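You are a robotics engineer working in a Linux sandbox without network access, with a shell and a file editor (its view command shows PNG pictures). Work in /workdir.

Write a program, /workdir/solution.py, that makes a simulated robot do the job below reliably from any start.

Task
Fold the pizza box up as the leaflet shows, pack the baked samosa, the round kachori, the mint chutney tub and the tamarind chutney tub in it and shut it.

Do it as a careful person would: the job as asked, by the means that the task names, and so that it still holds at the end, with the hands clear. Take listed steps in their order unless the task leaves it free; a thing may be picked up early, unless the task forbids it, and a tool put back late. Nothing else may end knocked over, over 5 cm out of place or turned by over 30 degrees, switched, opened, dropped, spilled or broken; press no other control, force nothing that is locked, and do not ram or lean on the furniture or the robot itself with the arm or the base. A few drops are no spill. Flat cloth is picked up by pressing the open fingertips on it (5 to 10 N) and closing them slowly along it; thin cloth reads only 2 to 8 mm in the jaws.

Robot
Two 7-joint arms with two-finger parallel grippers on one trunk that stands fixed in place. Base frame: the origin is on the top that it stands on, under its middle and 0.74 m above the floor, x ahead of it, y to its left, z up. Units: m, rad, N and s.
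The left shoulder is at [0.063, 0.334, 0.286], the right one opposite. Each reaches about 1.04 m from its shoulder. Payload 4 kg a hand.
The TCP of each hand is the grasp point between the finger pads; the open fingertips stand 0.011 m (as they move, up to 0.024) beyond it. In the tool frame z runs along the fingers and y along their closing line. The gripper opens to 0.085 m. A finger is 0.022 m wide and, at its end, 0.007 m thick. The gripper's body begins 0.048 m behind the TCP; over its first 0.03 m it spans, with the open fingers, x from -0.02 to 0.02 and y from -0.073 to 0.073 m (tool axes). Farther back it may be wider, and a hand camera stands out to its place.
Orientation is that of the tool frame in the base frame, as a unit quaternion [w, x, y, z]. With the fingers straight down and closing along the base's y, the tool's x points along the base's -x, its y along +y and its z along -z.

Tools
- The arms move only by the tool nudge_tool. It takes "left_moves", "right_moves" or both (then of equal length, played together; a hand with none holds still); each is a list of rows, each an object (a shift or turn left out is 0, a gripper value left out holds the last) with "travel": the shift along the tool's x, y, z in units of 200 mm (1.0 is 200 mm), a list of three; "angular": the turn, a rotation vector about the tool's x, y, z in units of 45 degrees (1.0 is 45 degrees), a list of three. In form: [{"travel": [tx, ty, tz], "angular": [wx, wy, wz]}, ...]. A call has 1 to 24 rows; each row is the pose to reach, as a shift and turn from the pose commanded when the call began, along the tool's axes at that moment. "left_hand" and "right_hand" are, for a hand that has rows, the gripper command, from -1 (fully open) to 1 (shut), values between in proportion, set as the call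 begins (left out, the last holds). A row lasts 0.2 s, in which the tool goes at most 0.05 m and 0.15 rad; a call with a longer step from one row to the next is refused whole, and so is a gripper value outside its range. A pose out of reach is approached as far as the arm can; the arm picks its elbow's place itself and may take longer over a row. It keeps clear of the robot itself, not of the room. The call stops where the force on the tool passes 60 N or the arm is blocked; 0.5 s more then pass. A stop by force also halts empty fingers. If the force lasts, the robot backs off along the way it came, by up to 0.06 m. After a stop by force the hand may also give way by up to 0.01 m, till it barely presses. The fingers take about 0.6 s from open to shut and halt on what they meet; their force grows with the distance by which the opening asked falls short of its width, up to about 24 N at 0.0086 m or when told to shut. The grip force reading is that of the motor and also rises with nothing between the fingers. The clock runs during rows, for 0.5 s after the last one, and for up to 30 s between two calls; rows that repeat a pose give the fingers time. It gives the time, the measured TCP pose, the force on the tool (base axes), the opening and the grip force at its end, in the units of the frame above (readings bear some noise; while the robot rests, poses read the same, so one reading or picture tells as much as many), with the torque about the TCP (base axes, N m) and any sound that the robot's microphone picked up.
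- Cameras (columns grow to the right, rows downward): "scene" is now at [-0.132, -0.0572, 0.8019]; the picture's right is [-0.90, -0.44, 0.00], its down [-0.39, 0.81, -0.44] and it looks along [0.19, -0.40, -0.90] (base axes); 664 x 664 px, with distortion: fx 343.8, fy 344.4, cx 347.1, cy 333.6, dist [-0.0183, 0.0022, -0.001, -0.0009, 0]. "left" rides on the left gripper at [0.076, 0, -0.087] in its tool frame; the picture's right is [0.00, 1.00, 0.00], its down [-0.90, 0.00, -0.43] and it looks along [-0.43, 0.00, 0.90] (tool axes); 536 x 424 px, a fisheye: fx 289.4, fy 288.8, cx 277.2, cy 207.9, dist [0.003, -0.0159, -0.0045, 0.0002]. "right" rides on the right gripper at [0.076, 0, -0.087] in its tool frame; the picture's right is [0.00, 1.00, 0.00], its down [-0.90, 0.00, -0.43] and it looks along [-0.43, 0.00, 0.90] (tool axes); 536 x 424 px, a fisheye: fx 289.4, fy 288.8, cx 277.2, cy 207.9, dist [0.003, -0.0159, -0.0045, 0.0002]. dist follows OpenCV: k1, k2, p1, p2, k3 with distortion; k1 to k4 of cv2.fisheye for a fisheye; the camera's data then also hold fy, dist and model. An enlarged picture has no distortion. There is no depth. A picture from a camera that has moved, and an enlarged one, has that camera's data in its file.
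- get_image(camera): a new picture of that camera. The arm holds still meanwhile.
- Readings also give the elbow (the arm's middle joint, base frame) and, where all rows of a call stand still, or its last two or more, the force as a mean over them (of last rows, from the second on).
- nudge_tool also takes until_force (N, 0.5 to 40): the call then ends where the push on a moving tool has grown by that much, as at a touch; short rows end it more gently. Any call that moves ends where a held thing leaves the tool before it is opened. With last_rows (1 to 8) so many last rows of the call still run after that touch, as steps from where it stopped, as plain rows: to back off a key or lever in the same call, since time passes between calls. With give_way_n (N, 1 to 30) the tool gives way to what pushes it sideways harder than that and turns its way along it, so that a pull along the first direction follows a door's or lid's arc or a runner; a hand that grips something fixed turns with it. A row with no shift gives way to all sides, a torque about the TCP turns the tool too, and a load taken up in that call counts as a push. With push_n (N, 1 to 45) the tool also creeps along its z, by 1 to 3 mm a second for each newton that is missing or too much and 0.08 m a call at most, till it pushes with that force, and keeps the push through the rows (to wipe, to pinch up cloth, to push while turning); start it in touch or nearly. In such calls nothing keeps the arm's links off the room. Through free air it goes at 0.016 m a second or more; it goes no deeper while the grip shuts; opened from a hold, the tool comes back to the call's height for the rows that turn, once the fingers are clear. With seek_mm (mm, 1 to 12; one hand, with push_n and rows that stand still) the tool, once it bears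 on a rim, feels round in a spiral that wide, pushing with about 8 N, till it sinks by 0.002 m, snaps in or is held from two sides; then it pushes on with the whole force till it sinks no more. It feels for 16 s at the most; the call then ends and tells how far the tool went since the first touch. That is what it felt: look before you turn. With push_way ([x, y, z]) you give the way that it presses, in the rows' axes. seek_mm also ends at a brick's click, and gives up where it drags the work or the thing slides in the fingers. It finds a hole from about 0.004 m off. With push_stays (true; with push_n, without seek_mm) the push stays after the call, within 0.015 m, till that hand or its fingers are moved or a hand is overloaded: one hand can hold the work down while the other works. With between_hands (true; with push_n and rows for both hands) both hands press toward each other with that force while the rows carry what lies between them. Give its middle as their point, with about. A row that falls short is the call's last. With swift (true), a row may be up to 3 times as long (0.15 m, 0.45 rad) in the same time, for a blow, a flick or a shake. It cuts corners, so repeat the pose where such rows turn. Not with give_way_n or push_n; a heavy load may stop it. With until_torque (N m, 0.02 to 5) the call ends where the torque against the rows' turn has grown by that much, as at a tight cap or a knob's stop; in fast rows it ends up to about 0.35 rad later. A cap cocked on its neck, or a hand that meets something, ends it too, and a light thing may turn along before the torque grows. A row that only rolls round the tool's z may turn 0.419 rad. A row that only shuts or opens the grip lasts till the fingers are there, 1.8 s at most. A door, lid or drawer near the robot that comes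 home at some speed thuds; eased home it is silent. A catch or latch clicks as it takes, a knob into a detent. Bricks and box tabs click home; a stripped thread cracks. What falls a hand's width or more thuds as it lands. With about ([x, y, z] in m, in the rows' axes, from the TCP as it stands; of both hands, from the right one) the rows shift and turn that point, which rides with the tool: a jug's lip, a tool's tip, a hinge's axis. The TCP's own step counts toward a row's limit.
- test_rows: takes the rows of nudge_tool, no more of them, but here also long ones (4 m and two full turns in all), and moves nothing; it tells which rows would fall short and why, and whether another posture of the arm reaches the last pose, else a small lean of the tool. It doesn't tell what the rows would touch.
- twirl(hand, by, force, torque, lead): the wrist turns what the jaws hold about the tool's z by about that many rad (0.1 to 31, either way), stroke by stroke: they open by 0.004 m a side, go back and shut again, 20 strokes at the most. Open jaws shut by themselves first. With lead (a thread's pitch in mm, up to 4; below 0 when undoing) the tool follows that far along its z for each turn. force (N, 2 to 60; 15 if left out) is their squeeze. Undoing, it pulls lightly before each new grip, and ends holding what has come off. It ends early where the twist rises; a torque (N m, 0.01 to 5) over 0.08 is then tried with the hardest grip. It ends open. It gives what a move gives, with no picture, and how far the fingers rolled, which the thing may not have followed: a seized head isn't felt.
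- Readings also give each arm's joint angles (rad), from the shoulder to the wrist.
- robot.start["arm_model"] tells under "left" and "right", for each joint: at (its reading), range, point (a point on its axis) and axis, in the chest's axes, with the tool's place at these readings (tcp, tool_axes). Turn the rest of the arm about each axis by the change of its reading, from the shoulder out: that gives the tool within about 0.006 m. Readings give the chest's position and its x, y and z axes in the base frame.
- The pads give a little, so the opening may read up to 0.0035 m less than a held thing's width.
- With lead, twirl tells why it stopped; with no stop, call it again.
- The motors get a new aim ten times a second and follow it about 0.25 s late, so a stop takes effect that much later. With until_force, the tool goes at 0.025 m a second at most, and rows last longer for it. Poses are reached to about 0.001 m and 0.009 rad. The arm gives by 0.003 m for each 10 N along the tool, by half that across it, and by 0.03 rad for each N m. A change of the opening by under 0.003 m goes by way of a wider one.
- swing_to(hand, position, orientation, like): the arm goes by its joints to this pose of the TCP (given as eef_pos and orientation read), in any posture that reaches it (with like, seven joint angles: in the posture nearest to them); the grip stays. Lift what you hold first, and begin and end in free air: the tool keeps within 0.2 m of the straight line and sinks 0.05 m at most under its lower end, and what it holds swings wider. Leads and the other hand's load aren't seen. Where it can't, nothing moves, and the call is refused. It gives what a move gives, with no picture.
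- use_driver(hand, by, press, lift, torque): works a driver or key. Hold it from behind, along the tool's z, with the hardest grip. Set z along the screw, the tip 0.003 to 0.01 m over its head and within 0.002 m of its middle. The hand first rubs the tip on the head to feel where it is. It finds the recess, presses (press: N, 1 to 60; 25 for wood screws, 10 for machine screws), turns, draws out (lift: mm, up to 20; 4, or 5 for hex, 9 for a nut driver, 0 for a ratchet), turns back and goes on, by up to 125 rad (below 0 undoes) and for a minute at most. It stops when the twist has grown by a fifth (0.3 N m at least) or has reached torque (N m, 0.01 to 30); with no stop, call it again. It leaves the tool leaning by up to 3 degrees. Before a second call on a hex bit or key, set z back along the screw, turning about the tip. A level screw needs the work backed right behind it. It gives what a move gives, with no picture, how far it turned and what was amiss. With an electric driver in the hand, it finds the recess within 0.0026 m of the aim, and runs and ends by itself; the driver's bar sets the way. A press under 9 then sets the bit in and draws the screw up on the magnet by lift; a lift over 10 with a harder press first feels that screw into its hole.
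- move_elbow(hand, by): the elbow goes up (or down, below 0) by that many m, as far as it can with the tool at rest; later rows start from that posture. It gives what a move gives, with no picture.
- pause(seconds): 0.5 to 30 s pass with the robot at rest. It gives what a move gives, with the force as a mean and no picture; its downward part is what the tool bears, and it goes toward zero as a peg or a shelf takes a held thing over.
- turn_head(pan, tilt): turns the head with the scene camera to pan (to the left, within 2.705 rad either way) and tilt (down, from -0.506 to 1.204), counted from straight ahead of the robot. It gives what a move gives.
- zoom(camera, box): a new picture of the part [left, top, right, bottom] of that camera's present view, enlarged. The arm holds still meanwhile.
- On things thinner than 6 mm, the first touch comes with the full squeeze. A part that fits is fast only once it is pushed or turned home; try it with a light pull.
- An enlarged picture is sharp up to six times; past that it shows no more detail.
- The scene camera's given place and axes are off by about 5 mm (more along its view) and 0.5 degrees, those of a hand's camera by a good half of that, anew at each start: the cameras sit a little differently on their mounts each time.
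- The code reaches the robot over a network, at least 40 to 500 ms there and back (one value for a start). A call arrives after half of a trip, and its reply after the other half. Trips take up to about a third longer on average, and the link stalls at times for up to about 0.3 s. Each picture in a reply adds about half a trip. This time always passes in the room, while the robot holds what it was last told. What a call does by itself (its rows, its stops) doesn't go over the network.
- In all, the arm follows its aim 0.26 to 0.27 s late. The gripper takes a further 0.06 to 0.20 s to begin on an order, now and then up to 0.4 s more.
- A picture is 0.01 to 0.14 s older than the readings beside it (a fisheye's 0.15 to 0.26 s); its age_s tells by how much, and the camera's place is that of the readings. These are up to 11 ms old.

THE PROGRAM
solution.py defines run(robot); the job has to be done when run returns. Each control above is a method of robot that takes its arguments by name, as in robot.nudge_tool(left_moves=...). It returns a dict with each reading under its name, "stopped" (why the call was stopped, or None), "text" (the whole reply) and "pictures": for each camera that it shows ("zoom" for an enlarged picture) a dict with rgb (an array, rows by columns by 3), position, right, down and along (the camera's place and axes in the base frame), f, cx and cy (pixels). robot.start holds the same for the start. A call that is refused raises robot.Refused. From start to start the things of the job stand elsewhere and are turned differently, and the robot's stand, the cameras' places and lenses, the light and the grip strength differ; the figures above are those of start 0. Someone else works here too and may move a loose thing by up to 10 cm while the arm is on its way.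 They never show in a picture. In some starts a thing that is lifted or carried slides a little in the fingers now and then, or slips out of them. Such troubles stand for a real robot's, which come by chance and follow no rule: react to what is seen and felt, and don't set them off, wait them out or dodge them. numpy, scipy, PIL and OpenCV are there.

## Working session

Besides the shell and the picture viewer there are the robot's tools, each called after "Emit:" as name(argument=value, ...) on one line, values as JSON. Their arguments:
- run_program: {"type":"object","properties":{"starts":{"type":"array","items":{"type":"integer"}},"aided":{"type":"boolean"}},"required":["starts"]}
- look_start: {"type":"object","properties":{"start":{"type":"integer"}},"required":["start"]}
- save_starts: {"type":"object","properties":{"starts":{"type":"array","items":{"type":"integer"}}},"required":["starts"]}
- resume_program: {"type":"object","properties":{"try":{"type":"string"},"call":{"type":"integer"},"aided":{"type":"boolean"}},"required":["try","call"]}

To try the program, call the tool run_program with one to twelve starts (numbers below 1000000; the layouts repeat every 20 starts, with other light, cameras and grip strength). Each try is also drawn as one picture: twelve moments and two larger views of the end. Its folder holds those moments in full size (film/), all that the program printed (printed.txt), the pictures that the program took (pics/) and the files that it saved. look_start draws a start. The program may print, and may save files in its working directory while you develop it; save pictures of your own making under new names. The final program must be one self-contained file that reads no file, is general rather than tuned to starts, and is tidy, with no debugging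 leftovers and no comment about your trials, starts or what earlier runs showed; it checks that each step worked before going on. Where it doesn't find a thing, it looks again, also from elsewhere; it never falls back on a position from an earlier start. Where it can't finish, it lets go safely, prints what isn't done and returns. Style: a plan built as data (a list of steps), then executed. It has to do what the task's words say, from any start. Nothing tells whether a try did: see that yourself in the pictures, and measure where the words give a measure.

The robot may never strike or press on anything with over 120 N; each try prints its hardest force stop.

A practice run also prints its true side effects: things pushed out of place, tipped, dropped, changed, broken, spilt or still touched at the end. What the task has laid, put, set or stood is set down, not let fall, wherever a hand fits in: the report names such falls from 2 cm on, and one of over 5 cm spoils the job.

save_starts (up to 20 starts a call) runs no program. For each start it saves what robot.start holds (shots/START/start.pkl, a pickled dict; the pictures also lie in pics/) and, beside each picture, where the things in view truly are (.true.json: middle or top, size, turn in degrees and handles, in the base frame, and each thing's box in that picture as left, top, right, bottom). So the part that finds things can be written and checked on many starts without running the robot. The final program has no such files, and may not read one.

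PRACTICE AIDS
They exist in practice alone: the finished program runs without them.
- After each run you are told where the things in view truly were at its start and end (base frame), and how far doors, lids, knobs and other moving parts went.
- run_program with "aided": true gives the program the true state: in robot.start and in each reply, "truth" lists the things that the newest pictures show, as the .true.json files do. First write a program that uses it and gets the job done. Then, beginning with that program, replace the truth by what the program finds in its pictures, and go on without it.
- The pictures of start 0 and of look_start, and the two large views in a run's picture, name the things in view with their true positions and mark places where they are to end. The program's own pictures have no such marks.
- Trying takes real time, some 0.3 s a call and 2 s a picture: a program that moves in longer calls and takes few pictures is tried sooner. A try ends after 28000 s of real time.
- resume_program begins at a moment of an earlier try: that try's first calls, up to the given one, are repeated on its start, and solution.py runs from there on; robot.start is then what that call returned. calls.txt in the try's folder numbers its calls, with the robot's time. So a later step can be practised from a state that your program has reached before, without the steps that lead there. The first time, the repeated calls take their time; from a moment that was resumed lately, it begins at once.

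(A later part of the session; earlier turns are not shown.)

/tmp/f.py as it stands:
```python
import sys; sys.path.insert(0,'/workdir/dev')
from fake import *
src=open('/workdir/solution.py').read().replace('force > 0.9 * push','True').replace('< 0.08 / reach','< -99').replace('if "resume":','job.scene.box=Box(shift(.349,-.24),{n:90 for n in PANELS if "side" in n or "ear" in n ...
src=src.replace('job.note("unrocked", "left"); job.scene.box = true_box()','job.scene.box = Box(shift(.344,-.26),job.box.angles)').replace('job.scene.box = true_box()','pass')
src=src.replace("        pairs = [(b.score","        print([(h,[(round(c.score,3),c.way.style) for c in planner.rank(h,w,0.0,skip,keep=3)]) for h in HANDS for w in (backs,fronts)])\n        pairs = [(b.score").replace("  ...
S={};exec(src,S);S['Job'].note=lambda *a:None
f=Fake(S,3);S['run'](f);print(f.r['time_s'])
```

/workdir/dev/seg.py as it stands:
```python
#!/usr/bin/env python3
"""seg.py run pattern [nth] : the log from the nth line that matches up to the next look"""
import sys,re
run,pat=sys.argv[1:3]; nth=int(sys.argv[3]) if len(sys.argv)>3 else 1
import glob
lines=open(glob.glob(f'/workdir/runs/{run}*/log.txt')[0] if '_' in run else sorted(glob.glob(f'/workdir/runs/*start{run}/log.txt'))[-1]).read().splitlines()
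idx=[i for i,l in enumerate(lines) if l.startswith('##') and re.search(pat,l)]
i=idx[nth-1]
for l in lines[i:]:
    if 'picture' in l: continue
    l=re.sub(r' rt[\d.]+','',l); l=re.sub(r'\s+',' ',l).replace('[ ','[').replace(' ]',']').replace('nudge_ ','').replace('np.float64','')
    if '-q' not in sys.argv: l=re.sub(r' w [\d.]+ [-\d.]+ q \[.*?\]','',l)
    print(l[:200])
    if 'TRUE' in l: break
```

```bash
cd /workdir/dev; for s in 149 152 153 154 155 148; do echo == $s; ./seg.py 049_start$s "fold front wall" 1 | cut -c1-170 | head -24; done; diff src_045/60_folds.py src/60_folds.py
```

```text
== 149
## [534s] fold front wall worker left (0, -12, 0, 1, 1) 0.031 holder ((-0.04, 0.05), 60, 27) 0.011 cpu 0.5
538.2 r n9 tip [-42.9 44.2 83.] F [0.2 0.1 0.6] O [-0.3 -0.2 0.1] 
 settle right [-2.4 -2.4 0.] 0.0040
540.5 r n7 tip [-47.2 38.6 7.3] F [1.2 -2.6 30.6] O [0.3 0.1 -0.2] 
543.9 l n14 tip [30. -370.1 204.] F [-0.3 0.9 -0.8] O [0.1 -2.5 29.5] 
547.4 l n14 tip [-6.3 -221.1 100.8] F [-0.3 0.2 0.2] O [0.3 -1.9 31.1] 
 settle left [-1.4 -3.4 -2.2] 0.0061
549.1 move_e l n0 0.0372713585327653 tip [-6.6 -220.9 101.3] F [-0.1 -0.2 0.2] O [0.7 -2.3 29.8] 
550.0 r n1 tip [-47.2 38.7 7.1] F [1.9 6.8 32.5] O [-0.1 -0.8 0.1] 
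552.0 l n7 tip [-7.7 -225.8 0.8] F [0.3 0.5 2.6] O [0.9 7.2 33.7] 
553.7 l n5 tip [-8.7 -213.2 0.6] F [0.7 -8.1 9.6] O [1.5 7. 33.3] 
554.5 l n1 tip [-8.7 -213.2 0.7] F [1.9 -13.3 11.3] O [1.1 6.7 32.4] 
558.0 l n14 tip [-6.4 -220.8 0.6] F [2.1 -0.8 6.1] O [0.8 7.6 33.5] 
560.4 l n9 tip [-7.6 -156.1 88.8] F [0.7 -4. 3.4] O [1.4 6.6 33.1] 
563.1 l n10 tip [-7.5 -82.8 57.9] F [3.7 -5.5 10.6] O [1. 7.2 32.9] 
564.1 l n2 tip [-7.3 -82.4 57.3] F [-2.8 -0.5 19.2] O [1.1 7.5 33.2] 
565.0 l n1 tip [-7.5 -82.3 57.2] F [1.4 0.3 21.1] O [0.9 6.5 32.5] 
567.6 pause r n0 tip [-47.5 38.2 7.] F [1. 6.3 33.3] O [0.9 0.4 20.5] 
570.2 l n9 tip [-7.2 -60.9 10.9] F [-0.5 -0.2 0.4] O [1.2 6.1 32.4] 
572.3 l n7 tip [-7.1 -65.5 109.4] F [-0.7 -0.9 -0.4] O [1. 7.5 32.7] 
575.7 l n13 tip [-11. -168.2 68.] F [0.3 -0.5 -0.7] O [1.2 6.6 32.9] 
579.3 l n15 tip [-11.7 -99.6 12.6] F [-0. -0.6 5.3] O [1.2 6.4 32.8] 
580.7 l n1 tip [-13.1 -91.4 11.9] F [-0.2 -6.9 7.5] O [0.6 6.1 32.8] 
582.1 l n1 tip [-12.6 -93.3 14.4] F [-1.6 1.5 5.3] O [0.7 6.2 32.9] 
== 152
## [433s] fold front wall worker left (0, -12, 0, 1, 1) 0.033 holder ((-0.04, 0.05), 60, 27) 0.010 cpu 0.4
438.5 r n16 tip [-23.6 74.7 164.9] F [-0.1 -0. -0.1] O [0.5 0.3 -0.6] 
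442.3 r n15 tip [-45. 40.3 82.3] F [-0.2 -0. -0.2] O [-0.6 -0.7 0.7] 
 settle right [0.3 1.2 -0.7] 0.0045
444.5 move_e r n0 0.03635253049189301 tip [-45. 40.3 82.3] F [-0.1 -0.1 -0.7] O [0.8 0.2 -0.1] 
447.1 r n7 tip [-44.5 41.4 7.3] F [2.3 -1.5 30.] O [0.8 0.3 0.4] 
452.6 l n23 tip [-104.6 -278.7 276.7] F [-1. 0.6 -0.3] O [2.4 -1.8 30.2] 
457.8 l n22 tip [-6.2 -224.2 106.1] F [0.7 0.7 0.1] O [2.7 -0.3 30.7] 
 settle left [-1.2 -0.1 3.1] 0.0027
459.8 move_e l n0 0.04940724368070292 tip [-6.4 -224.1 106.] F [-0.7 1.5 0.1] O [1.9 -1.2 30.2] 
460.9 r n1 tip [-44.6 41.4 7.1] F [-0.2 6.6 33.3] O [-0.2 -0.4 -0.4] 
463.3 l n8 tip [-9. -223.8 0.7] F [0.3 -1.4 4.4] O [0.4 5.2 32.3] 
465.1 l n5 tip [-10.3 -212.8 0.6] F [3. -11.5 9.4] O [-0.5 5.9 33.5] 
468.6 l n13 tip [-8.7 -217.2 0.7] F [0.5 -1.7 4.2] O [0. 7.1 32.9] 
471.2 l n9 tip [-9.7 -153.2 90.4] F [-0. -3.8 3.5] O [0.4 5.8 34.] 
474.0 l n10 tip [-8.9 -79.6 56.6] F [0.8 -3.2 7.8] O [-1.3 5.5 31.9] 
475.2 l n2 tip [-9. -78.7 54.5] F [0.1 -0.5 18.8] O [0.1 6.1 33.3] 
478.0 pause r n0 tip [-44.7 40.9 7.1] F [-0.5 6. 32.3] O [-0.5 2.8 17.4] 
480.8 l n9 tip [-8.6 -57.7 13.1] F [-0.5 0.2 1.5] O [0.4 5. 33.4] 
483.0 l n7 tip [-9.2 -62.9 111.] F [0.5 0.5 0.2] O [0.3 5.6 33.7] 
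486.5 l n13 tip [-13.6 -164.3 69.] F [-0. 0.9 0.] O [0.1 4.9 33.1] 
490.4 l n15 tip [-12.7 -95.6 14.4] F [1. -0.3 4.7] O [-2. 4.5 32.] 
492.0 l n1 tip [-13.9 -86. 12.4] F [0.3 -3.5 5.2] O [-1.4 3.2 31.1] 
493.5 l n1 tip [-12. -92.3 12.5] F [-0.5 0.5 0.] O [-0.2 4.9 33.1] 
== 153
## [569s] fold front wall worker left (0, 12, 0, 1, 1) 0.040 holder ((0.04, 0.05), 120, 15) 0.019 cpu 0.5
575.1 r n19 tip [24.7 102.3 160.3] F [0.3 -0.6 0.8] O [-0.1 -0.2 0.7] 
579.7 r n19 tip [46.2 39.8 80.6] F [-0.6 -0.7 -0.7] O [-0.3 1. -0.3] 
 settle right [-1. 0.9 -0.2] 0.0045
581.4 move_e r n0 0.027463268634518416 tip [46.3 39.8 80.7] F [0.3 0.4 -0.5] O [-0.1 -0.1 0.5] 
583.9 r n7 tip [45.5 41.8 5.] F [1.9 -0.9 33.6] O [0.1 0.3 -0.2] 
588.5 l n19 tip [-33. -126.5 172.4] F [1.3 0.6 0.3] O [1.4 -0.6 34.5] 
593.1 l n19 tip [8.5 -223.3 102.5] F [0.4 -0.3 0.2] O [1.6 -0.9 34.2] 
 settle left [-1.2 -1.2 -0.5] 0.0048
595.3 move_e l n0 0.05513295002827911 tip [8.2 -223.1 102.7] F [-0.8 0.3 0.2] O [1.8 -1.1 33.9] 
596.2 r n1 tip [45.4 41.8 4.9] F [0.1 7.9 30.4] O [0. 0.1 0.4] 
598.4 l n7 tip [6.8 -222.7 0.6] F [-0. -0.9 3.] O [0.2 6.9 30.4] 
600.2 l n5 tip [7. -212.3 0.8] F [0.8 -11.6 6.9] O [0.4 6.7 29.7] 
603.8 l n14 tip [6. -216.2 0.6] F [0.5 0.1 5.6] O [0.4 6.5 30.] 
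606.3 l n9 tip [6.1 -152.1 90.5] F [-0.2 -3.7 2.] O [-0.1 7.3 30.7] 
609.1 l n10 tip [6.2 -77.8 57.9] F [0.2 -2.9 9.3] O [0.4 6.5 29.8] 
610.3 l n2 tip [6.3 -77.7 57.2] F [-0.5 1.6 19.3] O [-0.3 6.6 30.1] 
613.0 pause r n0 tip [45.3 41.2 4.9] F [-0.1 6.1 29.8] O [-0.2 2.9 18.2] 
615.6 l n9 tip [5.8 -57.3 12.9] F [-0.3 -0.3 0.] O [-0.2 6.1 30.6] 
617.8 l n7 tip [5.9 -62.6 111.5] F [-0.1 -1. -0.7] O [-0.8 6.6 30.9] 
621.2 l n13 tip [11.1 -163.1 68.7] F [-0.2 0.3 0.1] O [-0.4 6. 28.7] 
625.0 l n15 tip [10.5 -95.9 15.3] F [0.9 0.1 4.5] O [-0.2 5.9 30.2] 
626.4 l n1 tip [10.4 -87.4 13.7] F [-0.9 -5.8 5.6] O [-0.2 4.9 29.8] 
627.9 l n1 tip [11.7 -92.6 15.2] F [0.6 0.8 1.9] O [-0.6 6. 31.] 
== 154
## [796s] fold front wall worker left (0, -12, 0, 1, 1) 0.035 holder ((-0.04, 0.05), 90, 27) 0.008 cpu 0.4
801.4 r n12 tip [-39.7 40.2 81.6] F [-0.1 0.3 -0.1] O [-0.5 -0.5 -0.4] 
 settle right [-0.3 0. -1.4] 0.0030
802.8 move_e r n0 0.016895554669413608 tip [-39.9 40.3 81.8] F [0. -0.1 -0.2] O [0.5 0.3 0.2] 
805.8 r n7 tip [-40.4 40.8 7.3] F [1.7 0.8 33.9] O [-0.2 0.8 -0.7] 
811.5 l n24 tip [-9.1 -229. 98.1] F [0.6 0.1 -0.1] O [2. 0.4 32.6] 
 settle left [3. 3.7 -4.9] 0.0040
813.3 move_e l n0 0.022645103290914063 tip [-9.8 -229.8 98.1] F [-0.5 0.5 0.9] O [1.4 0.8 33.1] 
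814.5 r n1 tip [-40.5 40.6 7.1] F [1.1 5.8 36.3] O [-0.4 2. 0.6] 
816.8 l n7 tip [-8.5 -221.3 1.1] F [0.5 -0.5 0.3] O [1.1 6.9 35.8] 
818.7 l n5 tip [-9. -213.2 0.8] F [2.5 -11. 5.8] O [0.3 7.2 36.6] 
822.4 l n14 tip [-8.9 -215.5 0.6] F [-0.6 1.3 1.4] O [1.7 6.7 36.6] 
825.2 l n9 tip [-9.7 -150.4 91.4] F [2.1 -3.9 4.1] O [0.4 6.4 36.2] 
828.2 l n10 tip [-7.9 -76.9 57.3] F [-1.8 -0.3 3.9] O [1.5 6.7 36.8] 
829.6 l n2 tip [-8.1 -76.5 54.4] F [-0.5 2.2 16.1] O [1.8 6.4 36.8] 
830.8 l n1 tip [-8.1 -76.2 53.7] F [0.9 0.3 18.4] O [0.6 6.6 35.3] 
833.7 pause r n0 tip [-40.6 40.5 7.1] F [0.8 6.2 35.2] O [0.2 0.9 17.9] 
836.6 l n9 tip [-7.8 -57.1 16.] F [-0.4 -0.1 0.5] O [-0.1 6.4 36.2] 
839.0 l n7 tip [-8.6 -60.6 113.4] F [-0.2 -0.1 -0.3] O [1.3 5.8 36.3] 
842.6 l n13 tip [-13.1 -162.8 73.1] F [-0.2 0. 0.9] O [0.8 6.1 37.3] 
847.0 l n15 tip [-12.5 -93.6 16.9] F [-1.3 -0.8 4.4] O [0.1 6.2 36.3] 
848.6 l n1 tip [-13. -84.2 14.8] F [-1.1 -2.7 4.4] O [0.4 5.7 36.8] 
850.4 l n1 tip [-12.8 -90.7 16.2] F [0.6 -0.3 2.7] O [1. 5.7 37.4] 
852.3 l n5 tip [-13. -88. 10.9] F [-0.8 1.3 3.3] O [0.7 5.8 37.1] 
== 155
## [485s] fold front wall worker left (0, 12, 0, 1, 1) 0.039 holder ((0.04, 0.05), 120, 15) 0.017 cpu 0.5
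489.7 r n15 tip [46.7 39.5 83.4] F [1.2 0.1 0.1] O [0. 0.6 1.] 
 stops so far: 1, the hardest at 60 N
 settle right [-1.3 1.5 2.6] 0.0036
492.1 r n7 tip [45.4 41.7 4.8] F [3.3 -0.2 35.4] O [0.7 0.6 0.4] 
 stops so far: 1, the hardest at 60 N
496.7 l n19 tip [5.1 -227.6 105.9] F [0.2 -0.6 -1.] O [4. 0.1 36.] 
 stops so far: 1, the hardest at 60 N
 settle left [2.7 2.7 2.8] 0.0045
498.5 move_e l n0 0.03926060724627955 tip [5.2 -227.6 106.1] F [-0.6 0.6 -0.1] O [3.1 0. 36.6] 
 stops so far: 1, the hardest at 60 N
499.4 r n1 tip [45.3 41.6 4.7] F [-1. 5.8 29.8] O [-0.4 -0.9 -0.4] 
 stops so far: 1, the hardest at 60 N
501.7 l n8 tip [8.2 -222.1 1.6] F [0.1 0.1 -0.5] O [-1.8 5.3 29.3] 
 stops so far: 1, the hardest at 60 N
503.4 l n5 tip [7.3 -213.5 0.9] F [1.1 -12. 4.5] O [-1. 5.5 29.7] 
 stops so far: 1, the hardest at 60 N
506.9 l n14 tip [7.9 -218.4 0.8] F [0.2 -1.6 4.1] O [-1.3 4.7 29.] 
 stops so far: 1, the hardest at 60 N
509.5 l n9 tip [7.7 -151. 94.9] F [-1.5 -3.6 5.6] O [-1.3 5.4 29.1] 
 stops so far: 1, the hardest at 60 N
512.3 l n10 tip [9.7 -78.7 58.6] F [1.3 -2.3 6.1] O [-1. 5.1 29.5] 
 stops so far: 1, the hardest at 60 N
513.4 l n2 tip [9.4 -79.1 54.5] F [0.6 -0. 16.5] O [-1.9 4.5 29.2] 
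== 148
## [428s] fold front wall worker left (0, 12, 0, 1, 1) 0.041 holder ((0.04, 0.05), 120, 15) 0.019 cpu 0.5
433.4 r n15 tip [44.2 41.5 80.] F [0. -0.6 -0.5] O [0.3 0.4 -0.2] 
 settle right [1. -0.8 -0.8] 0.0055
435.7 r n7 tip [45.4 40.8 4.8] F [2.3 -0.8 33.3] O [-0.3 -0.1 0.3] 
439.6 l n16 tip [33.9 -256.3 98.7] F [0.2 0.1 0.5] O [2.6 -1.3 33.2] 
443.3 l n15 tip [5.1 -219.3 102.5] F [-0.2 0.4 0.2] O [1.9 0. 33.] 
 settle left [1.3 -5.4 -0.5] 0.0040
444.9 move_e l n0 0.03559531726704312 tip [5. -219.3 102.6] F [0.6 0.6 -0.4] O [1.8 -0.2 32.9] 
445.8 r n1 tip [45.4 40.7 4.7] F [-0.2 6. 32.3] O [-0.1 0.3 0.4] 
447.9 l n7 tip [7.6 -224. 0.8] F [-0.5 -0.5 0.9] O [-0.4 5.8 33.8] 
449.5 l n5 tip [6.9 -213.5 0.7] F [1.7 -9.9 7.] O [-0.5 5.5 33.2] 
450.4 l n1 tip [6.9 -213.5 0.8] F [3.3 -12.6 8.1] O [0.3 6.3 32.4] 
453.9 l n14 tip [8.4 -218.3 0.5] F [2.3 -0.2 4.6] O [0.3 6.2 32.9] 
456.4 l n9 tip [7.5 -154.4 92.5] F [-0.6 -4.3 4.2] O [0.2 5.4 32.8] 
459.0 l n10 tip [7.3 -80.1 56.2] F [-1.7 -3.5 5.5] O [-0.1 6.1 32.4] 
460.1 l n2 tip [7.5 -82.2 54.5] F [1.9 0. 17.3] O [-0.1 5.7 31.9] 
461.0 l n1 tip [7.5 -82.6 54.] F [1.1 -1.4 20.1] O [0.1 5.3 32.5] 
463.6 pause r n0 tip [45.3 40.4 4.7] F [-1.1 5.8 33.] O [0.3 -0. 18.6] 
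466.1 l n9 tip [7.4 -55. 18.] F [-0.9 2.1 3.] O [1. 6.1 33.2] 
468.2 l n7 tip [9.7 -61.9 114.4] F [0.5 -0.2 0.] O [0.2 5.7 33.1] 
471.4 l n13 tip [9.9 -163.3 74.3] F [-1.3 -0.7 0.4] O [-0.7 4.8 33.5] 
475.1 l n15 tip [10.3 -97.1 14.3] F [-0.2 1.2 5.] O [-0.2 5.7 32.9] 
476.5 l n1 tip [10.3 -85.2 12.3] F [-0.2 3.2 1.3] O [-1.2 5.1 32.7] 
477.9 l n1 tip [10.8 -93.8 13.5] F [1. -1.2 -1.4] O [0.6 3.5 33.2] 
64c64
<         the aim has to lie beyond it for each newton, and the z that keeps the fingertip on the counter.
---
>         the aim lies beyond it, the push that this gives, and the z that keeps the fingertip on the counter.
75c75
<                 return edge, (edge - reach + lean) / force, down
---
>                 return edge, edge - reach + lean, force, down
85,86c85
<         edge, give, down = self.catch_edge(finger, reach, push)
<         lean = 1.1 * push * give
---
>         edge, lean, _, down = self.catch_edge(finger, reach, push)
132a132
>     fixed = {}                   # the angles at which the finished fold locks panels
305,306c305,307
<     A shut fingertip sets the creases. The tabs then have to scrape over the floor, with more force than
<     the box can be held against, so the jaws squeeze the two walls together.
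---
>     A shut fingertip sets the creases, the wall top's first. The tabs then have to scrape over the floor,
>     with more force than the box can be held against, so the jaws squeeze the two walls together. When
>     they ease, the tabs drop into their slots.
311a313
>     fixed = dict.fromkeys(FRONT_STRIP + ("left side", "left front ear", "right side", "right front ear"), 90)
318,319c320
<         self.outcomes = [dict(zip(FRONT_STRIP, angles)) for angles in ((90, 90, 90), (0, 0, 0), (20, 8, 8), (35, 20, 20), (45, 50, 42))]
<         self.outcomes[0].update({side + part: 90 for side in HANDS for part in (" side", " front ear")})
---
>         self.outcomes = [self.fixed] + [dict(zip(FRONT_STRIP, angles)) for angles in ((0, 0, 0), (20, 8, 8), (35, 20, 20), (45, 50, 42))]
338a340
>                 self.tighten(holder)
351c353,355
<         worker.go(stroke((12, 90), (-20, 92), (-38, 82), (-44, 64), (-50, 46), (-68, 36), (-56, 18), (-50, 11)), stride=0.012)
---
>         worker.go(stroke((18, 82), (-2, 76), (-16, 70), (-25, 58), (-27, 50)), stride=0.012)
>         worker.press(20, seconds=2)
>         worker.go(stroke((-35, 50), (-52, 48), (-68, 36), (-56, 18), (-50, 11)), stride=0.012)
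358c362
<         worker.go(straddle(0.027, (-25, 6)), width=0.027)
---
>         worker.go(straddle(0.027, (-25, 8)), width=0.027)
360c364
<             worker.go(straddle(self.thick, (u, 6)), width=0.0)
---
>             worker.go(straddle(self.thick, (u, 10)), width=0.0)
364,365c368,369
<         worker.go(straddle(self.thick, (middle - 5, 6)))
<         worker.go(straddle(0.03, (middle - 15, 10)), width=0.03)
---
>         worker.go(straddle(self.thick, *[(middle - 5, z) for z in (8, 6, 4, 2, 1)]), width=0.0065)
>         worker.go(straddle(0.03, (middle - 15, 6)), width=0.03)
408c412,413
<         edge, give, down = worker.catch_edge(finger, self.span, 9)
---
>         edge, lean, push, down = worker.catch_edge(finger, self.span, 9)
>         give = lean / push
```

```bash
cd /workdir/dev; for f in e30 e31 e32; do echo "--- $f"; cat $f.py | head -40; done; for r in 046 047 048; do echo == $r; grep -h "clicks\|look\|TRUE\|Setback" ../runs/${r}_*/story.txt | cut -c1-160 | head -8; done; for r in ../runs/04[59]_*; do echo $(basename $r) $(awk '/fold front wall/{f=1} f&&/heard: click/{print $0} /look agree/{f=0}' $r/log.txt | wc -l) $(awk '/## .*fold front wall/{f=1; t0=substr($2,2)+0} f&&/look agree/{print substr($2,2)-t0; f=0}' $r/log.txt | tr '\n' ' '); done
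```

```text
--- e30


def experiment(robot):
    job = restore(robot, "043_start122", 47)
    job.fold(PLAN[6])
--- e31


def experiment(robot):
    job = restore(robot, "045_start126", 51)
    go = Grip.go

    def go2(self, poses, stride=0.046, width=None):
        go(self, poses, stride, width)
        if self.hand == "right" and job.rig.reading["time_s"] > 556:
            job.rig.picture("right")
            say("   ", {brief(n): round(a) for n, a in true_box().angles.items() if n in FRONT_STRIP})
    Grip.go = go2
    job.fold(PLAN[6])
--- e32


def experiment(robot):
    job = restore(robot, "045_start126", 51)
    go = Grip.go

    def go2(self, poses, stride=0.046, width=None):
        go(self, poses, stride, width)
        if self.hand == "right" and job.rig.reading["time_s"] > 546:
            job.rig.picture("left")
            job.rig.picture("right")
            say("   ", " ".join(f"{brief(n)}={a:.0f}" for n, a in true_box().angles.items() if n in FRONT_STRIP or "side" in n or "front ear" in n))
    Grip.go = go2

    def roll(self, worker):
        stroke = functools.partial(self.stroke, worker.style)
        worker.lift_edge(functools.partial(self.finger, worker.style), self.span, 12, 24)
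        worker.go(stroke((18, 82), (-2, 76), (-16, 70)), stride=0.012)
        worker.go(stroke((-25, 58), (-27, 50)), stride=0.012)
        worker.press(20, seconds=2)
        worker.go([worker.aim()])
        worker.go(stroke((-35, 50), (-52, 48), (-68, 36)), stride=0.012)
        worker.go(stroke((-56, 18), (-50, 11)), stride=0.012)
        worker.go(stroke((-58, 20), (-66, 36), (-55, 60), (-45, 110)), stride=0.02)
    Front.roll = roll
    Front.make = lambda self, worker, holder: (self.roll(worker), self.squeeze(worker))
    job.fold(PLAN[6])
== 046
[648s]   look agree 0.98 cpu 0.5 pics 114 (0.513,-0.362,77) fw=26 wt=54 iw=44 rs=91 rfe=85 rbe=78 ls=88 lfe=85 lbe=74
        TRUE off [-1.2  0.8] -0.5 tilt 0 fw=15 wt=44 iw=60 rs=90 rfe=82 rbe=81 ls=90 lfe=82 lbe=76
== 047
[626s]   look agree 0.99 cpu 0.5 pics 82 (0.519,-0.365,76) fw=18 wt=49 iw=45 rs=91 rfe=85 rbe=77 ls=89 lfe=85 lbe=74
        TRUE off [-1.3  0.7] -0.3 tilt 0 fw=15 wt=30 iw=66 rs=90 rfe=83 rbe=80 ls=91 lfe=84 lbe=76
== 048
[602s]   look agree 1.00 cpu 0.4 pics 92 (0.512,-0.363,76) fw=90 wt=90 iw=90 rs=90 rfe=90 rbe=80 ls=90 lfe=90 lbe=74
        TRUE off [-1.1 -0.3] -0.4 tilt 0 fw=90 wt=86 iw=93 rs=90 rfe=90 rbe=81 ls=90 lfe=90 lbe=76
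[602s]   clicks 2
045_start120 1 58
045_start121 1 74
045_start123 1 62
045_start126 0 97 28 22 29
045_start128 1 74
045_start130 1 64
045_start131 1 61
045_start134 1 56
045_start137 1 60
045_start138 1 66
049_start145 1 74
049_start146 1 64
049_start148 1 76
049_start149 0 94 68 82 73 68 70 71
049_start152 0 113 89 79 74 86 82 83 78
049_start153 0 116 77 78 89 78 79 81
049_start154 0 109 82 83 85 84
049_start155 1 73
049_start156 1 59
049_start158 1 72
```

```bash
cd /workdir/dev; for s in 149 153 154; do echo == $s; grep -n "slipped" ../runs/049_start$s/story.txt | head -3; done; ./seg.py 049_start149 "fold right side" 1 | cut -c1-150 | sed -n 1,22p;  ./seg.py 049_start153 "fold right side" 1 | cut -c1-150 | sed -n 1,22p | grep -v settle;  ./seg.py 049_start154 "fold right side" 1 | cut -c1-150 | sed -n 1,22p | grep -v settle; ./seg.py 049_start154 "fold right side" 2 | cut -c1-150 | sed -n 1,22p | grep -v settle
```

```text
== 149
22:[264s] Setback: its edge slipped off the finger
== 153
16:[243s] Setback: its edge slipped off the finger
== 154
22:[319s] Setback: its edge slipped off the finger
33:[391s] Setback: its edge slipped off the finger
## [237s] fold right side worker right (0.03, -12, 0, 1) 0.035 holder (((-0.01), -0.03), 270, 46) 0.005 cpu 0.4
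240.9 l n11 tip [-10.9 -21.8 84.3] F [1.3 -0.3 0.2] O [-0.7 -1. -0.7] 
 settle left [1. -0.5 -1.6] 0.0047
243.2 l n7 tip [-9.4 -21.7 10.7] F [0.9 -1.4 8.6] O [0.3 0.1 0.7] 
247.2 r n13 tip [89.8 63.3 165.4] F [-0.2 0.9 0.4] O [1.4 -1.8 9.] 
250.3 r n12 tip [163.1 22.8 84.4] F [0.9 -0. 0.3] O [0.9 -1.2 8.1] 
 settle right [-0.5 -0.1 1.4] 0.0056
251.4 move_e r n0 0.018324486388685994 tip [163.2 23. 84.4] F [0.7 -0.6 0.8] O [-0.2 -0.8 8.9] 
252.7 l n3 tip [-9.4 -21.8 10.7] F [-2.4 1.9 16.7] O [0.4 -0.3 -0.2] 
253.6 l n1 tip [-9.4 -21.8 10.7] F [-3.3 0.3 20.2] O [-0.5 -0.6 -0.7] 
255.6 r n7 tip [161.7 24. 0.9] F [1.5 -1. 2.2] O [-3.6 0.8 21.3] 
257.3 r n5 tip [148.4 25.2 0.7] F [12.7 2.5 2.5] O [-5. 0.3 20.8] 
258.1 r n1 tip [146.7 25.8 1.] F [15.3 4.2 2.7] O [-5.9 -0.6 21.3] 
261.2 r n12 tip [151.6 24.1 0.8] F [-1. 1.1 2.3] O [-7. -0.8 20.2] 
263.6 r n9 tip [119.7 23.7 35.7] F [-0. -0.1 0.5] O [-6.9 -0.5 19.8] 
## [264s] Setback: its edge slipped off the finger
265.1 r n4 tip [121.3 23.5 118.2] F [-0.4 -0.9 -0.1] O [-5.8 -1.1 20.9] 
267.1 l n6 tip [-11.3 -23.6 86.5] F [-0.2 -0.2 1.] O [0.2 -0.8 0.] 
270.1 l n11 tip [0.6 -103.8 226.] F [-0.6 0.1 0.3] O [0.2 0.4 0.5] 
 settle left [-0.7 1.5 2.7] 0.0044
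272.0 r n6 tip [78.1 139.5 254.2] F [0.4 1.1 -0.1] O [-0.4 0.3 0.4] 
 settle right [1.3 0.1 2.] 0.0020
## [212s] fold right side worker left (-0.06, 12, 0, 1) 0.026 holder (((-0.04), 0.03), 120, 15) 0.004 cpu 0.4
218.6 r n18 tip [-36.1 21.4 81.1] F [-0.6 0.3 -0.5] O [-0.7 0.7 -0.2] 
219.9 move_e r n0 0.020259620989674924 tip [-36. 21.4 81.2] F [-0.1 0.7 -0.6] O [-0.7 -0.2 -0.2] 
222.5 r n7 tip [-35.3 22.2 4.9] F [2.7 0.7 28.7] O [0.1 0.1 -0.7] 
226.3 l n15 tip [17.1 -60.8 184.] F [0.9 0.1 0.3] O [1.7 1.2 28.6] 
229.8 l n14 tip [160.5 -55.6 86.] F [0.4 0.8 0.] O [1.7 0.9 28.6] 
231.5 move_e l n0 0.02682583770047286 tip [160.5 -55.4 86.3] F [-0.3 -0.6 0.5] O [1.8 0.4 28.7] 
232.4 r n1 tip [-35.3 22.1 4.7] F [-3.8 -1.8 33.6] O [0.8 0.7 0.6] 
234.6 l n7 tip [161.5 -51.7 0.7] F [0.2 -1.5 4.] O [-5.4 -2.3 33.] 
236.4 l n5 tip [152.5 -51.6 0.6] F [12. -2.7 6.2] O [-5.4 -2.1 34.] 
237.4 l n1 tip [152.4 -51.6 0.6] F [14.9 -2.4 6.9] O [-4.5 -2.2 33.2] 
240.5 l n12 tip [157.5 -51.7 0.6] F [0.2 -1.3 4.] O [-8.2 -2.6 33.2] 
243.1 l n9 tip [120.9 -51.3 37.] F [0.1 0.5 -0.2] O [-6.9 -1.4 32.6] 
## [243s] Setback: its edge slipped off the finger
244.7 l n4 tip [121.5 -50.6 115.7] F [1.1 0.5 -0.9] O [-6.4 -2.1 33.8] 
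246.5 r n5 tip [-34.1 21.3 82.2] F [-0.5 -0.7 0.1] O [0.3 -0.7 -0.3] 
251.6 r n21 tip [-16.4 101.8 170.8] F [-0. 0.2 0.4] O [-0.6 0.3 -0.2] 
256.6 r n21 tip [-0.2 173.8 252.4] F [0.2 -0.3 -0.1] O [0.2 -0.1 0.7] 
258.6 l n6 tip [-0.1 -50.6 250.2] F [0.5 0.8 0.4] O [-0.8 0.4 -0.1] 
## [295s] fold right side worker right (0.03, -12, 0, -1) 0.035 holder (((-0.01), -0.03), 270, 46) 0.006 cpu 0.4
300.3 l n11 tip [-11.1 -23.4 88.4] F [-0.4 -0.8 0.5] O [0.1 -0.3 -0.8] 
303.3 l n7 tip [-10.3 -18.1 10.6] F [1.4 -3.7 11.] O [-0.4 0.7 -0.3] 
305.8 r n8 tip [161.5 26.5 83.8] F [0. 0. 0.7] O [0.8 -3.4 11.5] 
307.1 l n2 tip [-10.3 -18.1 10.7] F [-2.7 -3. 20.7] O [0.5 0.7 -0.4] 
308.2 l n1 tip [-10.3 -18.2 10.7] F [-2.8 -1. 22.] O [-0.1 0.3 0.2] 
310.6 r n7 tip [162.1 22.7 0.5] F [-0.2 -0.2 7.5] O [-3.8 -2. 22.1] 
312.6 r n5 tip [152. 23.2 0.9] F [15.1 1.9 5.7] O [-2.6 -1.4 21.6] 
315.9 r n12 tip [156.7 22.3 0.6] F [0.4 -0.6 7.9] O [-5. -1.5 22.4] 
318.7 r n9 tip [122.8 22.1 35.6] F [-0.7 0.5 0.5] O [-4.5 -2.1 22.3] 
## [319s] Setback: its edge slipped off the finger
320.4 r n4 tip [122.5 21.6 112.] F [-0.2 0.9 0.] O [-4.9 -2.2 21.6] 
322.7 l n6 tip [-9.3 -23.1 83.5] F [-0.2 0. -0.1] O [-0.1 0.4 0.2] 
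325.9 l n11 tip [-1.1 -99.7 219.9] F [-0. 1.6 0.] O [0.3 0.5 0.7] 
329.2 r n7 tip [1.3 116. 265.2] F [0.6 0.3 -0.4] O [-0.2 0.1 1.2] 
## [329s] look agree 1.00 cpu 0.3 pics 36 (0.332,-0.559,-176) ls=96 lfe=-44 lbe=-44
 TRUE off [-1.2 0.4] 0.1 tilt 0 ls=96 lfe=-45 lbe=-45 bs:6mm
## [360s] fold right side worker right (0.03, -24, 0, 1) 0.027 holder (((-0.01), -0.03), 270, 37) 0.019 cpu 0.4
365.5 l n13 tip [-8.1 -21.9 82.1] F [0.3 -0.5 0.1] O [-0.2 -0.4 -0.2] 
368.5 l n7 tip [-12.5 -19.7 9.2] F [1.3 -3.7 9.3] O [-0.2 0.6 0.4] 
372.4 r n15 tip [88.6 65.8 170.5] F [-0.3 -0.3 -0.1] O [1.1 -2.7 10.9] 
376.3 r n15 tip [162.4 23.3 83.3] F [-0.9 -0.3 -0.8] O [0.6 -3.5 10.4] 
378.3 move_e r n0 0.03515754073145704 tip [162.4 23.7 83.3] F [0.2 0.5 0.7] O [1.9 -2.8 9.4] 
379.8 l n3 tip [-12.5 -19.6 9.2] F [-1.9 -1.1 19.8] O [-0.9 0.3 0.5] 
381.1 l n1 tip [-12.5 -19.6 9.1] F [-3.3 -0.6 21.] O [0.4 -0.2 -0.7] 
383.4 r n7 tip [162.4 23.2 1.7] F [0.7 -0.8 0.] O [-3.7 -0.4 22.1] 
385.3 r n5 tip [149.9 24.2 1.7] F [15.9 1.1 9.1] O [-3.2 -1.1 21.4] 
388.6 r n12 tip [153.9 23.5 1.3] F [-0.6 0.5 1.9] O [-5.8 -0.9 20.9] 
391.4 r n9 tip [120.7 22.6 40.6] F [-1.1 -0.4 -0.9] O [-4.7 -0.9 21.5] 
## [391s] Setback: its edge slipped off the finger
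393.1 r n4 tip [121.7 23.5 117.3] F [-0.2 -0. 0.1] O [-5.5 -1.2 21.6] 
395.3 l n6 tip [-10.9 -22.8 86.8] F [0.1 0.2 0.1] O [-0.9 -0.8 -0.4] 
398.5 l n10 tip [-1.2 -101.5 226.7] F [-0.5 -0. -0.2] O [-0.2 0.7 -0.7] 
400.9 r n7 tip [-2.8 117.7 271.5] F [0.7 -0.2 0.3] O [-0.5 1.2 0.7] 
## [401s] look agree 1.00 cpu 0.3 pics 44 (0.290,-0.544,177) rs=2 ls=89 lfe=-45 lbe=-44
```

```bash
cd /workdir/dev; for r in 047 048; do echo == $r; grep -h "^[0-9.]* rt.* nudge_ r\|^## .*fw=" ../runs/${r}_*/log.txt | sed 's/ O \[.*\] w/ w/; s/ q \[.*//' | cut -c1-120 | sed -n 3,44p; done; echo; for s in 120 121 123 126 128 130; do echo == $s; ./seg.py 045_start$s "fold front wall" 1 | grep -v "settle\|stops so" | cut -c1-100 | grep -A4 "n9 tip" | head -5; done
```

```text
== 047
541.3 rt4.2 nudge_ r n5  tip [  -1.  -215.6    1.5] F [  0.3 -14.7  -0.2] w 0.0001 11.1
544.8 rt7.9 nudge_ r n14  tip [  -0.4 -221.5   -0.1] F [-1.1  1.8  2.8] w 0.0001 17.3
547.4 rt6.2 nudge_ r n9  tip [  -0.5 -154.1   93.7] F [-0.3 -3.8  4.9] w 0.0001 11.6
551.5 rt10.3 nudge_ r n17  tip [ -0.3 -56.9  14.5] F [-0.   1.8  5.1] w 0.0001 11.6
553.6 rt5.8 nudge_ r n7  tip [ -0.5 -63.6 111.4] F [0.2 0.3 0.3] w 0.0001 17.0
557.0 rt7.7 nudge_ r n13  tip [  -1.1 -164.3   67.6] F [-0.2  0.9  0.4] w 0.0554 0.0
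561.0 rt9.3 nudge_ r n15  tip [ -1.3 -97.5   9.3] F [-0.   1.3  0. ] w 0.0561 1.0
563.5 rt4.9 nudge_ r n1  tip [ -1.2 -85.6   8.8] F [ 0.5 -0.6 -1.9] w 0.0294 3.6
565.1 rt3.0 nudge_ r n1  tip [ -1.1 -91.9  12.9] F [-0.1 -1.6 -0.7] w 0.0095 20.4
566.0 rt1.9 nudge_ r n1  tip [ -1.  -91.7  12.4] F [-1.8 -1.   4. ] w 0.0094 21.0
568.0 rt4.5 nudge_ r n5  tip [ -0.6 -91.8   7.5] F [-1.3  0.4  9.2] w 0.0094 7.1
569.8 rt3.7 nudge_ r n1  tip [  0.1 -89.8   6.4] F [ 0.1  1.8 -0.4] w 0.0302 0.9
572.1 rt4.7 nudge_ r n3  tip [  0.5 -90.5  70.2] F [ 0.6  0.1 -0.3] w 0.0301 0.0
574.6 rt4.4 nudge_ r n7  tip [  0.7 -89.2  54.6] F [ 0.5  3.1 10.5] w 0.0 11.3
575.8 rt2.5 nudge_ r n1  tip [  0.8 -89.1  54.1] F [-1.3  0.7 18.8] w 0.0 10.3
578.7 rt3.6 nudge_ r n3  tip [  1.  -90.4 120.3] F [-0.3 -0.4 -0.5] w 0.0 17.2
582.7 rt4.3 nudge_ r n3  tip [  -0.8 -162.9   65.7] F [ 0.3  0.5 -0.2] w 0.055 0.0
586.7 rt8.6 nudge_ r n15  tip [  0.5 -97.2  10.2] F [0.5 0.5 3. ] w 0.0552 1.0
588.4 rt3.0 nudge_ r n1  tip [  0.3 -83.9   9. ] F [ 1.  -0.4  1.6] w 0.0274 0.4
590.1 rt2.5 nudge_ r n1  tip [  0.5 -91.3   9.7] F [0.2 0.7 0. ] w 0.0001 14.7
592.1 rt2.8 nudge_ r n5  tip [  0.6 -90.6   2.9] F [0.3 0.6 3. ] w 0.0056 0.1
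593.9 rt2.8 nudge_ r n1  tip [  0.4 -90.5   6.1] F [-0.9  0.2  0. ] w 0.0302 0.1
595.5 rt2.4 nudge_ r n3  tip [ -0.3 -90.1  70.3] F [ 1.  -0.1 -0.8] w 0.0302 0.1
597.9 rt3.7 nudge_ r n7  tip [  0.1 -88.4  48.7] F [-0.3  0.2  0.3] w 0.0 16.9
599.5 rt2.3 nudge_ r n3  tip [ -0.5 -90.6 119.9] F [0.6 0.  0. ] w 0.0 16.8
601.1 rt2.9 nudge_ r n3  tip [   0.8 -165.1   66.9] F [-0.7 -0.5  0.5] w 0.0554 0.1
605.1 rt6.6 nudge_ r n15  tip [  0.5 -96.9   8.8] F [-0.3  2.1  2.6] w 0.0554 0.2
606.9 rt3.2 nudge_ r n1  tip [  0.2 -84.    8.8] F [-0.9  0.5  2.4] w 0.0275 0.1
608.6 rt2.1 nudge_ r n1  tip [  0.2 -91.1  10.5] F [-0.1 -0.1  0.3] w 0.0 16.6
610.6 rt2.6 nudge_ r n5  tip [  1.1 -90.6   2.7] F [ 0.9 -0.9  3.4] w 0.0061 0.0
611.8 rt1.8 nudge_ r n1  tip [  0.6 -89.8   5.2] F [0.1 0.4 0.1] w 0.0301 0.0
613.4 rt2.9 nudge_ r n3  tip [  0.3 -90.3  69.9] F [-0.5  0.8  0.8] w 0.0301 0.0
615.8 rt4.9 nudge_ r n7  tip [ -0.1 -88.6  48.8] F [0.3 0.2 0.6] w 0.0 17.1
617.6 rt2.9 nudge_ r n3  tip [  0.3 -89.9 120.4] F [ 0.1 -0.1 -0.5] w 0.0 17.4
619.9 rt5.0 nudge_ r n6  tip [-79.5 -19.3 252.1] F [ 0.2 -0.3  0.3] w 0.0 17.5
## [626s]   look agree 0.99 cpu 0.5 pics 82 (0.519,-0.365,76) fw=18 wt=49 iw=45 rs=91 rfe=85 rbe=77 ls=89 lfe=85 lbe=74
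== 048
540.9 rt2.9 nudge_ r n5  tip [   0.3 -215.3    2.4] F [  0.6 -15.4   0.9] w 0.0001 11.8
544.4 rt5.8 nudge_ r n14  tip [   0.2 -219.5   -0.1] F [-0.5  0.4  2.4] w 0.0001 16.9
546.9 rt3.7 nudge_ r n9  tip [   0.2 -153.3   93.9] F [-1.1 -3.1  3.1] w 0.0001 11.4
## [547s]     fw=53 wt=14 iw=12 rs=83 rfe=82 ls=82 lfe=82
549.6 rt3.3 nudge_ r n7  tip [ -0.1 -94.3  75.1] F [-0.4 -5.9  2.6] w 0.0001 11.2
## [550s]     fw=93 wt=19 iw=11 rs=82 rfe=119 ls=82 lfe=113
551.5 rt1.9 nudge_ r n3  tip [  0.1 -83.   58.9] F [-1.1 -1.4 11.3] w 0.0001 10.6
## [552s]     fw=92 wt=67 iw=12 rs=83 rfe=110 ls=83 lfe=110
553.0 rt1.2 nudge_ r n1  tip [ -0.2 -82.8  57.7] F [ 0.8 -0.4 17.5] w 0.0001 11.2
## [553s]     fw=92 wt=70 iw=12 rs=84 rfe=111 ls=84 lfe=110
557.2 rt1.2 nudge_ r n1  tip [  0.  -83.1  56.1] F [ 0.3 -1.3 14.5] w 0.0001 11.0
## [557s]     fw=91 wt=74 iw=12 rs=86 rfe=111 ls=86 lfe=111
559.5 rt4.2 nudge_ r n5  tip [  0.3 -38.8  39.3] F [-0.8  0.6  2.2] w 0.0001 10.7
## [560s]     fw=90 wt=86 iw=24 rs=90 rfe=90 ls=90 lfe=90
561.4 rt2.7 nudge_ r n3  tip [  0.3 -57.2  14. ] F [-0.2  2.1  3.3] w 0.0001 11.5
## [561s]     fw=89 wt=97 iw=54 rs=90 rfe=90 ls=90 lfe=90
564.9 rt4.2 nudge_ r n7  tip [  0.5 -63.3 110.8] F [ 0.3  0.7 -0.6] w 0.0001 17.2
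## [565s]     fw=52 wt=51 iw=25 rs=90 rfe=87 ls=90 lfe=87
568.9 rt4.5 nudge_ r n13  tip [   0.6 -164.1   67.5] F [-0.4  0.1 -0.9] w 0.0553 0.1
## [569s]     fw=52 wt=51 iw=25 rs=90 rfe=87 ls=90 lfe=87
573.2 rt4.8 nudge_ r n15  tip [  1.2 -97.8   9.7] F [1.1 2.  2.8] w 0.0559 2.0
## [573s]     fw=89 wt=97 iw=57 rs=90 rfe=90 ls=90 lfe=90
574.7 rt1.3 nudge_ r n1  tip [  1.2 -85.4   8.6] F [ 0.2 -1.1 -0.9] w 0.0284 2.8
## [575s]     fw=89 wt=97 iw=59 rs=90 rfe=90 ls=90 lfe=90
576.7 rt2.2 nudge_ r n1  tip [  0.8 -89.    9.5] F [ 1.7  3.8 -1.1] w 0.0217 18.5
## [577s]     fw=89 wt=84 iw=81 rs=90 rfe=90 ls=90 lfe=90
579.1 rt3.5 nudge_ r n1  tip [  0.9 -95.8  10.3] F [ 0.8 -2.3 -4.1] w 0.0093 20.7
## [579s]     fw=90 wt=71 iw=109 rs=90 rfe=90 ls=90 lfe=90
581.4 rt2.7 nudge_ r n5  tip [  0.8 -95.8   8.1] F [-0.4  4.2  8.4] w 0.0093 7.4
## [581s]     fw=90 wt=80 iw=100 rs=90 rfe=90 ls=90 lfe=90
583.4 rt1.8 nudge_ r n1  tip [  1.  -95.1   6.9] F [0.6 0.9 0.1] w 0.0301 0.1
## [583s]     fw=90 wt=80 iw=99 rs=90 rfe=90 ls=90 lfe=90
585.3 rt1.9 nudge_ r n3  tip [  1.  -95.3  70.9] F [0.5 0.3 0. ] w 0.0301 0.1
## [585s]     fw=90 wt=80 iw=99 rs=90 rfe=90 ls=90 lfe=90
588.0 rt3.0 nudge_ r n7  tip [  0.5 -94.9  54.6] F [0.4 2.4 8.1] w 0.0001 17.1
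## [588s]     fw=90 wt=80 iw=99 rs=90 rfe=90 ls=90 lfe=90
589.7 rt2.7 nudge_ r n2  tip [  0.4 -93.9  53.7] F [-0.7 -0.9 18.3] w 0.0001 11.4
## [590s]     fw=90 wt=86 iw=93 rs=90 rfe=90 ls=90 lfe=90
592.8 rt2.9 nudge_ r n3  tip [  0.4 -95.1 122.6] F [0.9 1.1 0.6] w 0.0001 16.9
## [593s]     fw=89 wt=86 iw=93 rs=90 rfe=90 ls=90 lfe=90
595.5 rt4.3 nudge_ r n6  tip [-78.9 -18.9 251.7] F [ 0.1 -0.1 -0.3] w 0.0001 16.6
## [602s]   look agree 1.00 cpu 0.4 pics 92 (0.512,-0.363,76) fw=90 wt=90 iw=90 rs=90 rfe=90 rbe=80 ls=90 lfe=90 lbe=74

== 120
629.9 l n9 tip [-8.6 -153. 91.5] F [0.5 -1.8 1.2] O [-2. 4.5 31.9] 
634.0 l n17 tip [-7.7 -53.9 19.] F [-1.1 2.8 2.7] O [-1.9 4.3 31.8] 
636.0 l n7 tip [-9.5 -63.6 114.] F [-0.1 0.7 -1.1] O [-1.9 4.1 32.8] 
639.4 l n13 tip [-10.4 -164.1 70.8] F [0.1 0.8 -0.8] O [-2. 4.2 32.4] 
643.1 l n15 tip [-10.8 -95.7 16.1] F [-1.4 2. 3.3] O [-1.8 3.3 31.8] 
== 121
462.2 l n9 tip [-0.7 -153.2 93.] F [0.3 -3.9 4.3] O [-0.3 5.5 31.8] 
466.6 l n17 tip [-0.9 -54.6 16.] F [0.6 2. 4.2] O [-1.4 5.8 32.2] 
469.1 l n7 tip [0.7 -64.2 112.3] F [-0.4 -0.3 -0.1] O [-0.8 4.6 31.9] 
472.7 l n13 tip [0.8 -164.4 69.7] F [0.6 -0.4 0.1] O [-1.1 4. 33.2] 
476.7 l n15 tip [0.4 -97.9 12.8] F [-1. 2.6 3.3] O [-1.2 4.3 32.8] 
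== 123
477.9 r n9 tip [-6.9 -154. 94.] F [1. -4.1 4.1] O [-0.5 6.7 33.2] 
482.1 r n17 tip [-7.1 -57.2 14.6] F [0.7 2.9 3.2] O [0.4 6.8 33.2] 
484.2 r n7 tip [-7.9 -63.1 113.8] F [0.2 0.1 -0.1] O [0.4 5.9 32.9] 
487.6 r n13 tip [-10.2 -164.6 69.3] F [0.3 -0.5 0.4] O [0.5 6.1 32.5] 
491.3 r n15 tip [-11. -97. 12.4] F [1.4 3.3 2.4] O [-0.2 6.1 32.] 
== 126
548.0 r n9 tip [-0.1 -149.2 89.9] F [-0.3 -1.8 0.8] O [-1.2 7.1 28.] 
552.1 r n17 tip [0.1 -52.8 11.2] F [0.2 3.5 1.6] O [-0.5 6.4 27.1] 
555.0 r n7 tip [0.7 -61.4 108.6] F [-0.3 0.2 0.3] O [-0.1 6. 27.8] 
558.3 r n13 tip [0.3 -161.6 66.5] F [-0.7 -0.4 0.2] O [-0.7 6.1 27.] 
562.0 r n15 tip [0.5 -94.3 7.1] F [0.5 2. 1.2] O [0.1 5.6 29.1] 
== 128
584.7 l n9 tip [-8.4 -152.8 89.9] F [0.6 -4.1 2.3] O [1.7 4.6 29.3] 
589.1 l n17 tip [-7.6 -55. 17.9] F [-1.2 2.1 3.5] O [1. 6. 30.1] 
591.4 l n7 tip [-8. -63.2 112.4] F [0.9 -0.5 -0.1] O [0.4 5. 30.] 
595.2 l n13 tip [-11.2 -164.4 70.2] F [0.7 -0.1 -0.7] O [0.1 5. 29.3] 
599.1 l n15 tip [-10.7 -96.2 14.9] F [-0.7 2. 3.3] O [-0.1 5.3 29.4] 
== 130
415.2 l n9 tip [6.1 -155.6 93.1] F [1.9 -4.2 4.1] O [0.3 7.3 33.5] 
419.3 l n17 tip [9.2 -55.5 16.4] F [-0.4 2. 3.8] O [0.2 8.2 33.9] 
421.5 l n7 tip [5.1 -62. 113.1] F [-0. 0.3 0.2] O [0.8 7.1 34.4] 
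424.9 l n13 tip [11.4 -163.3 71.4] F [-0.2 -0.6 -0.3] O [-0.9 7.1 34.4] 
428.6 l n15 tip [9.7 -96.4 13.2] F [0.4 2.8 2.7] O [1.2 6.2 33.6] 
```

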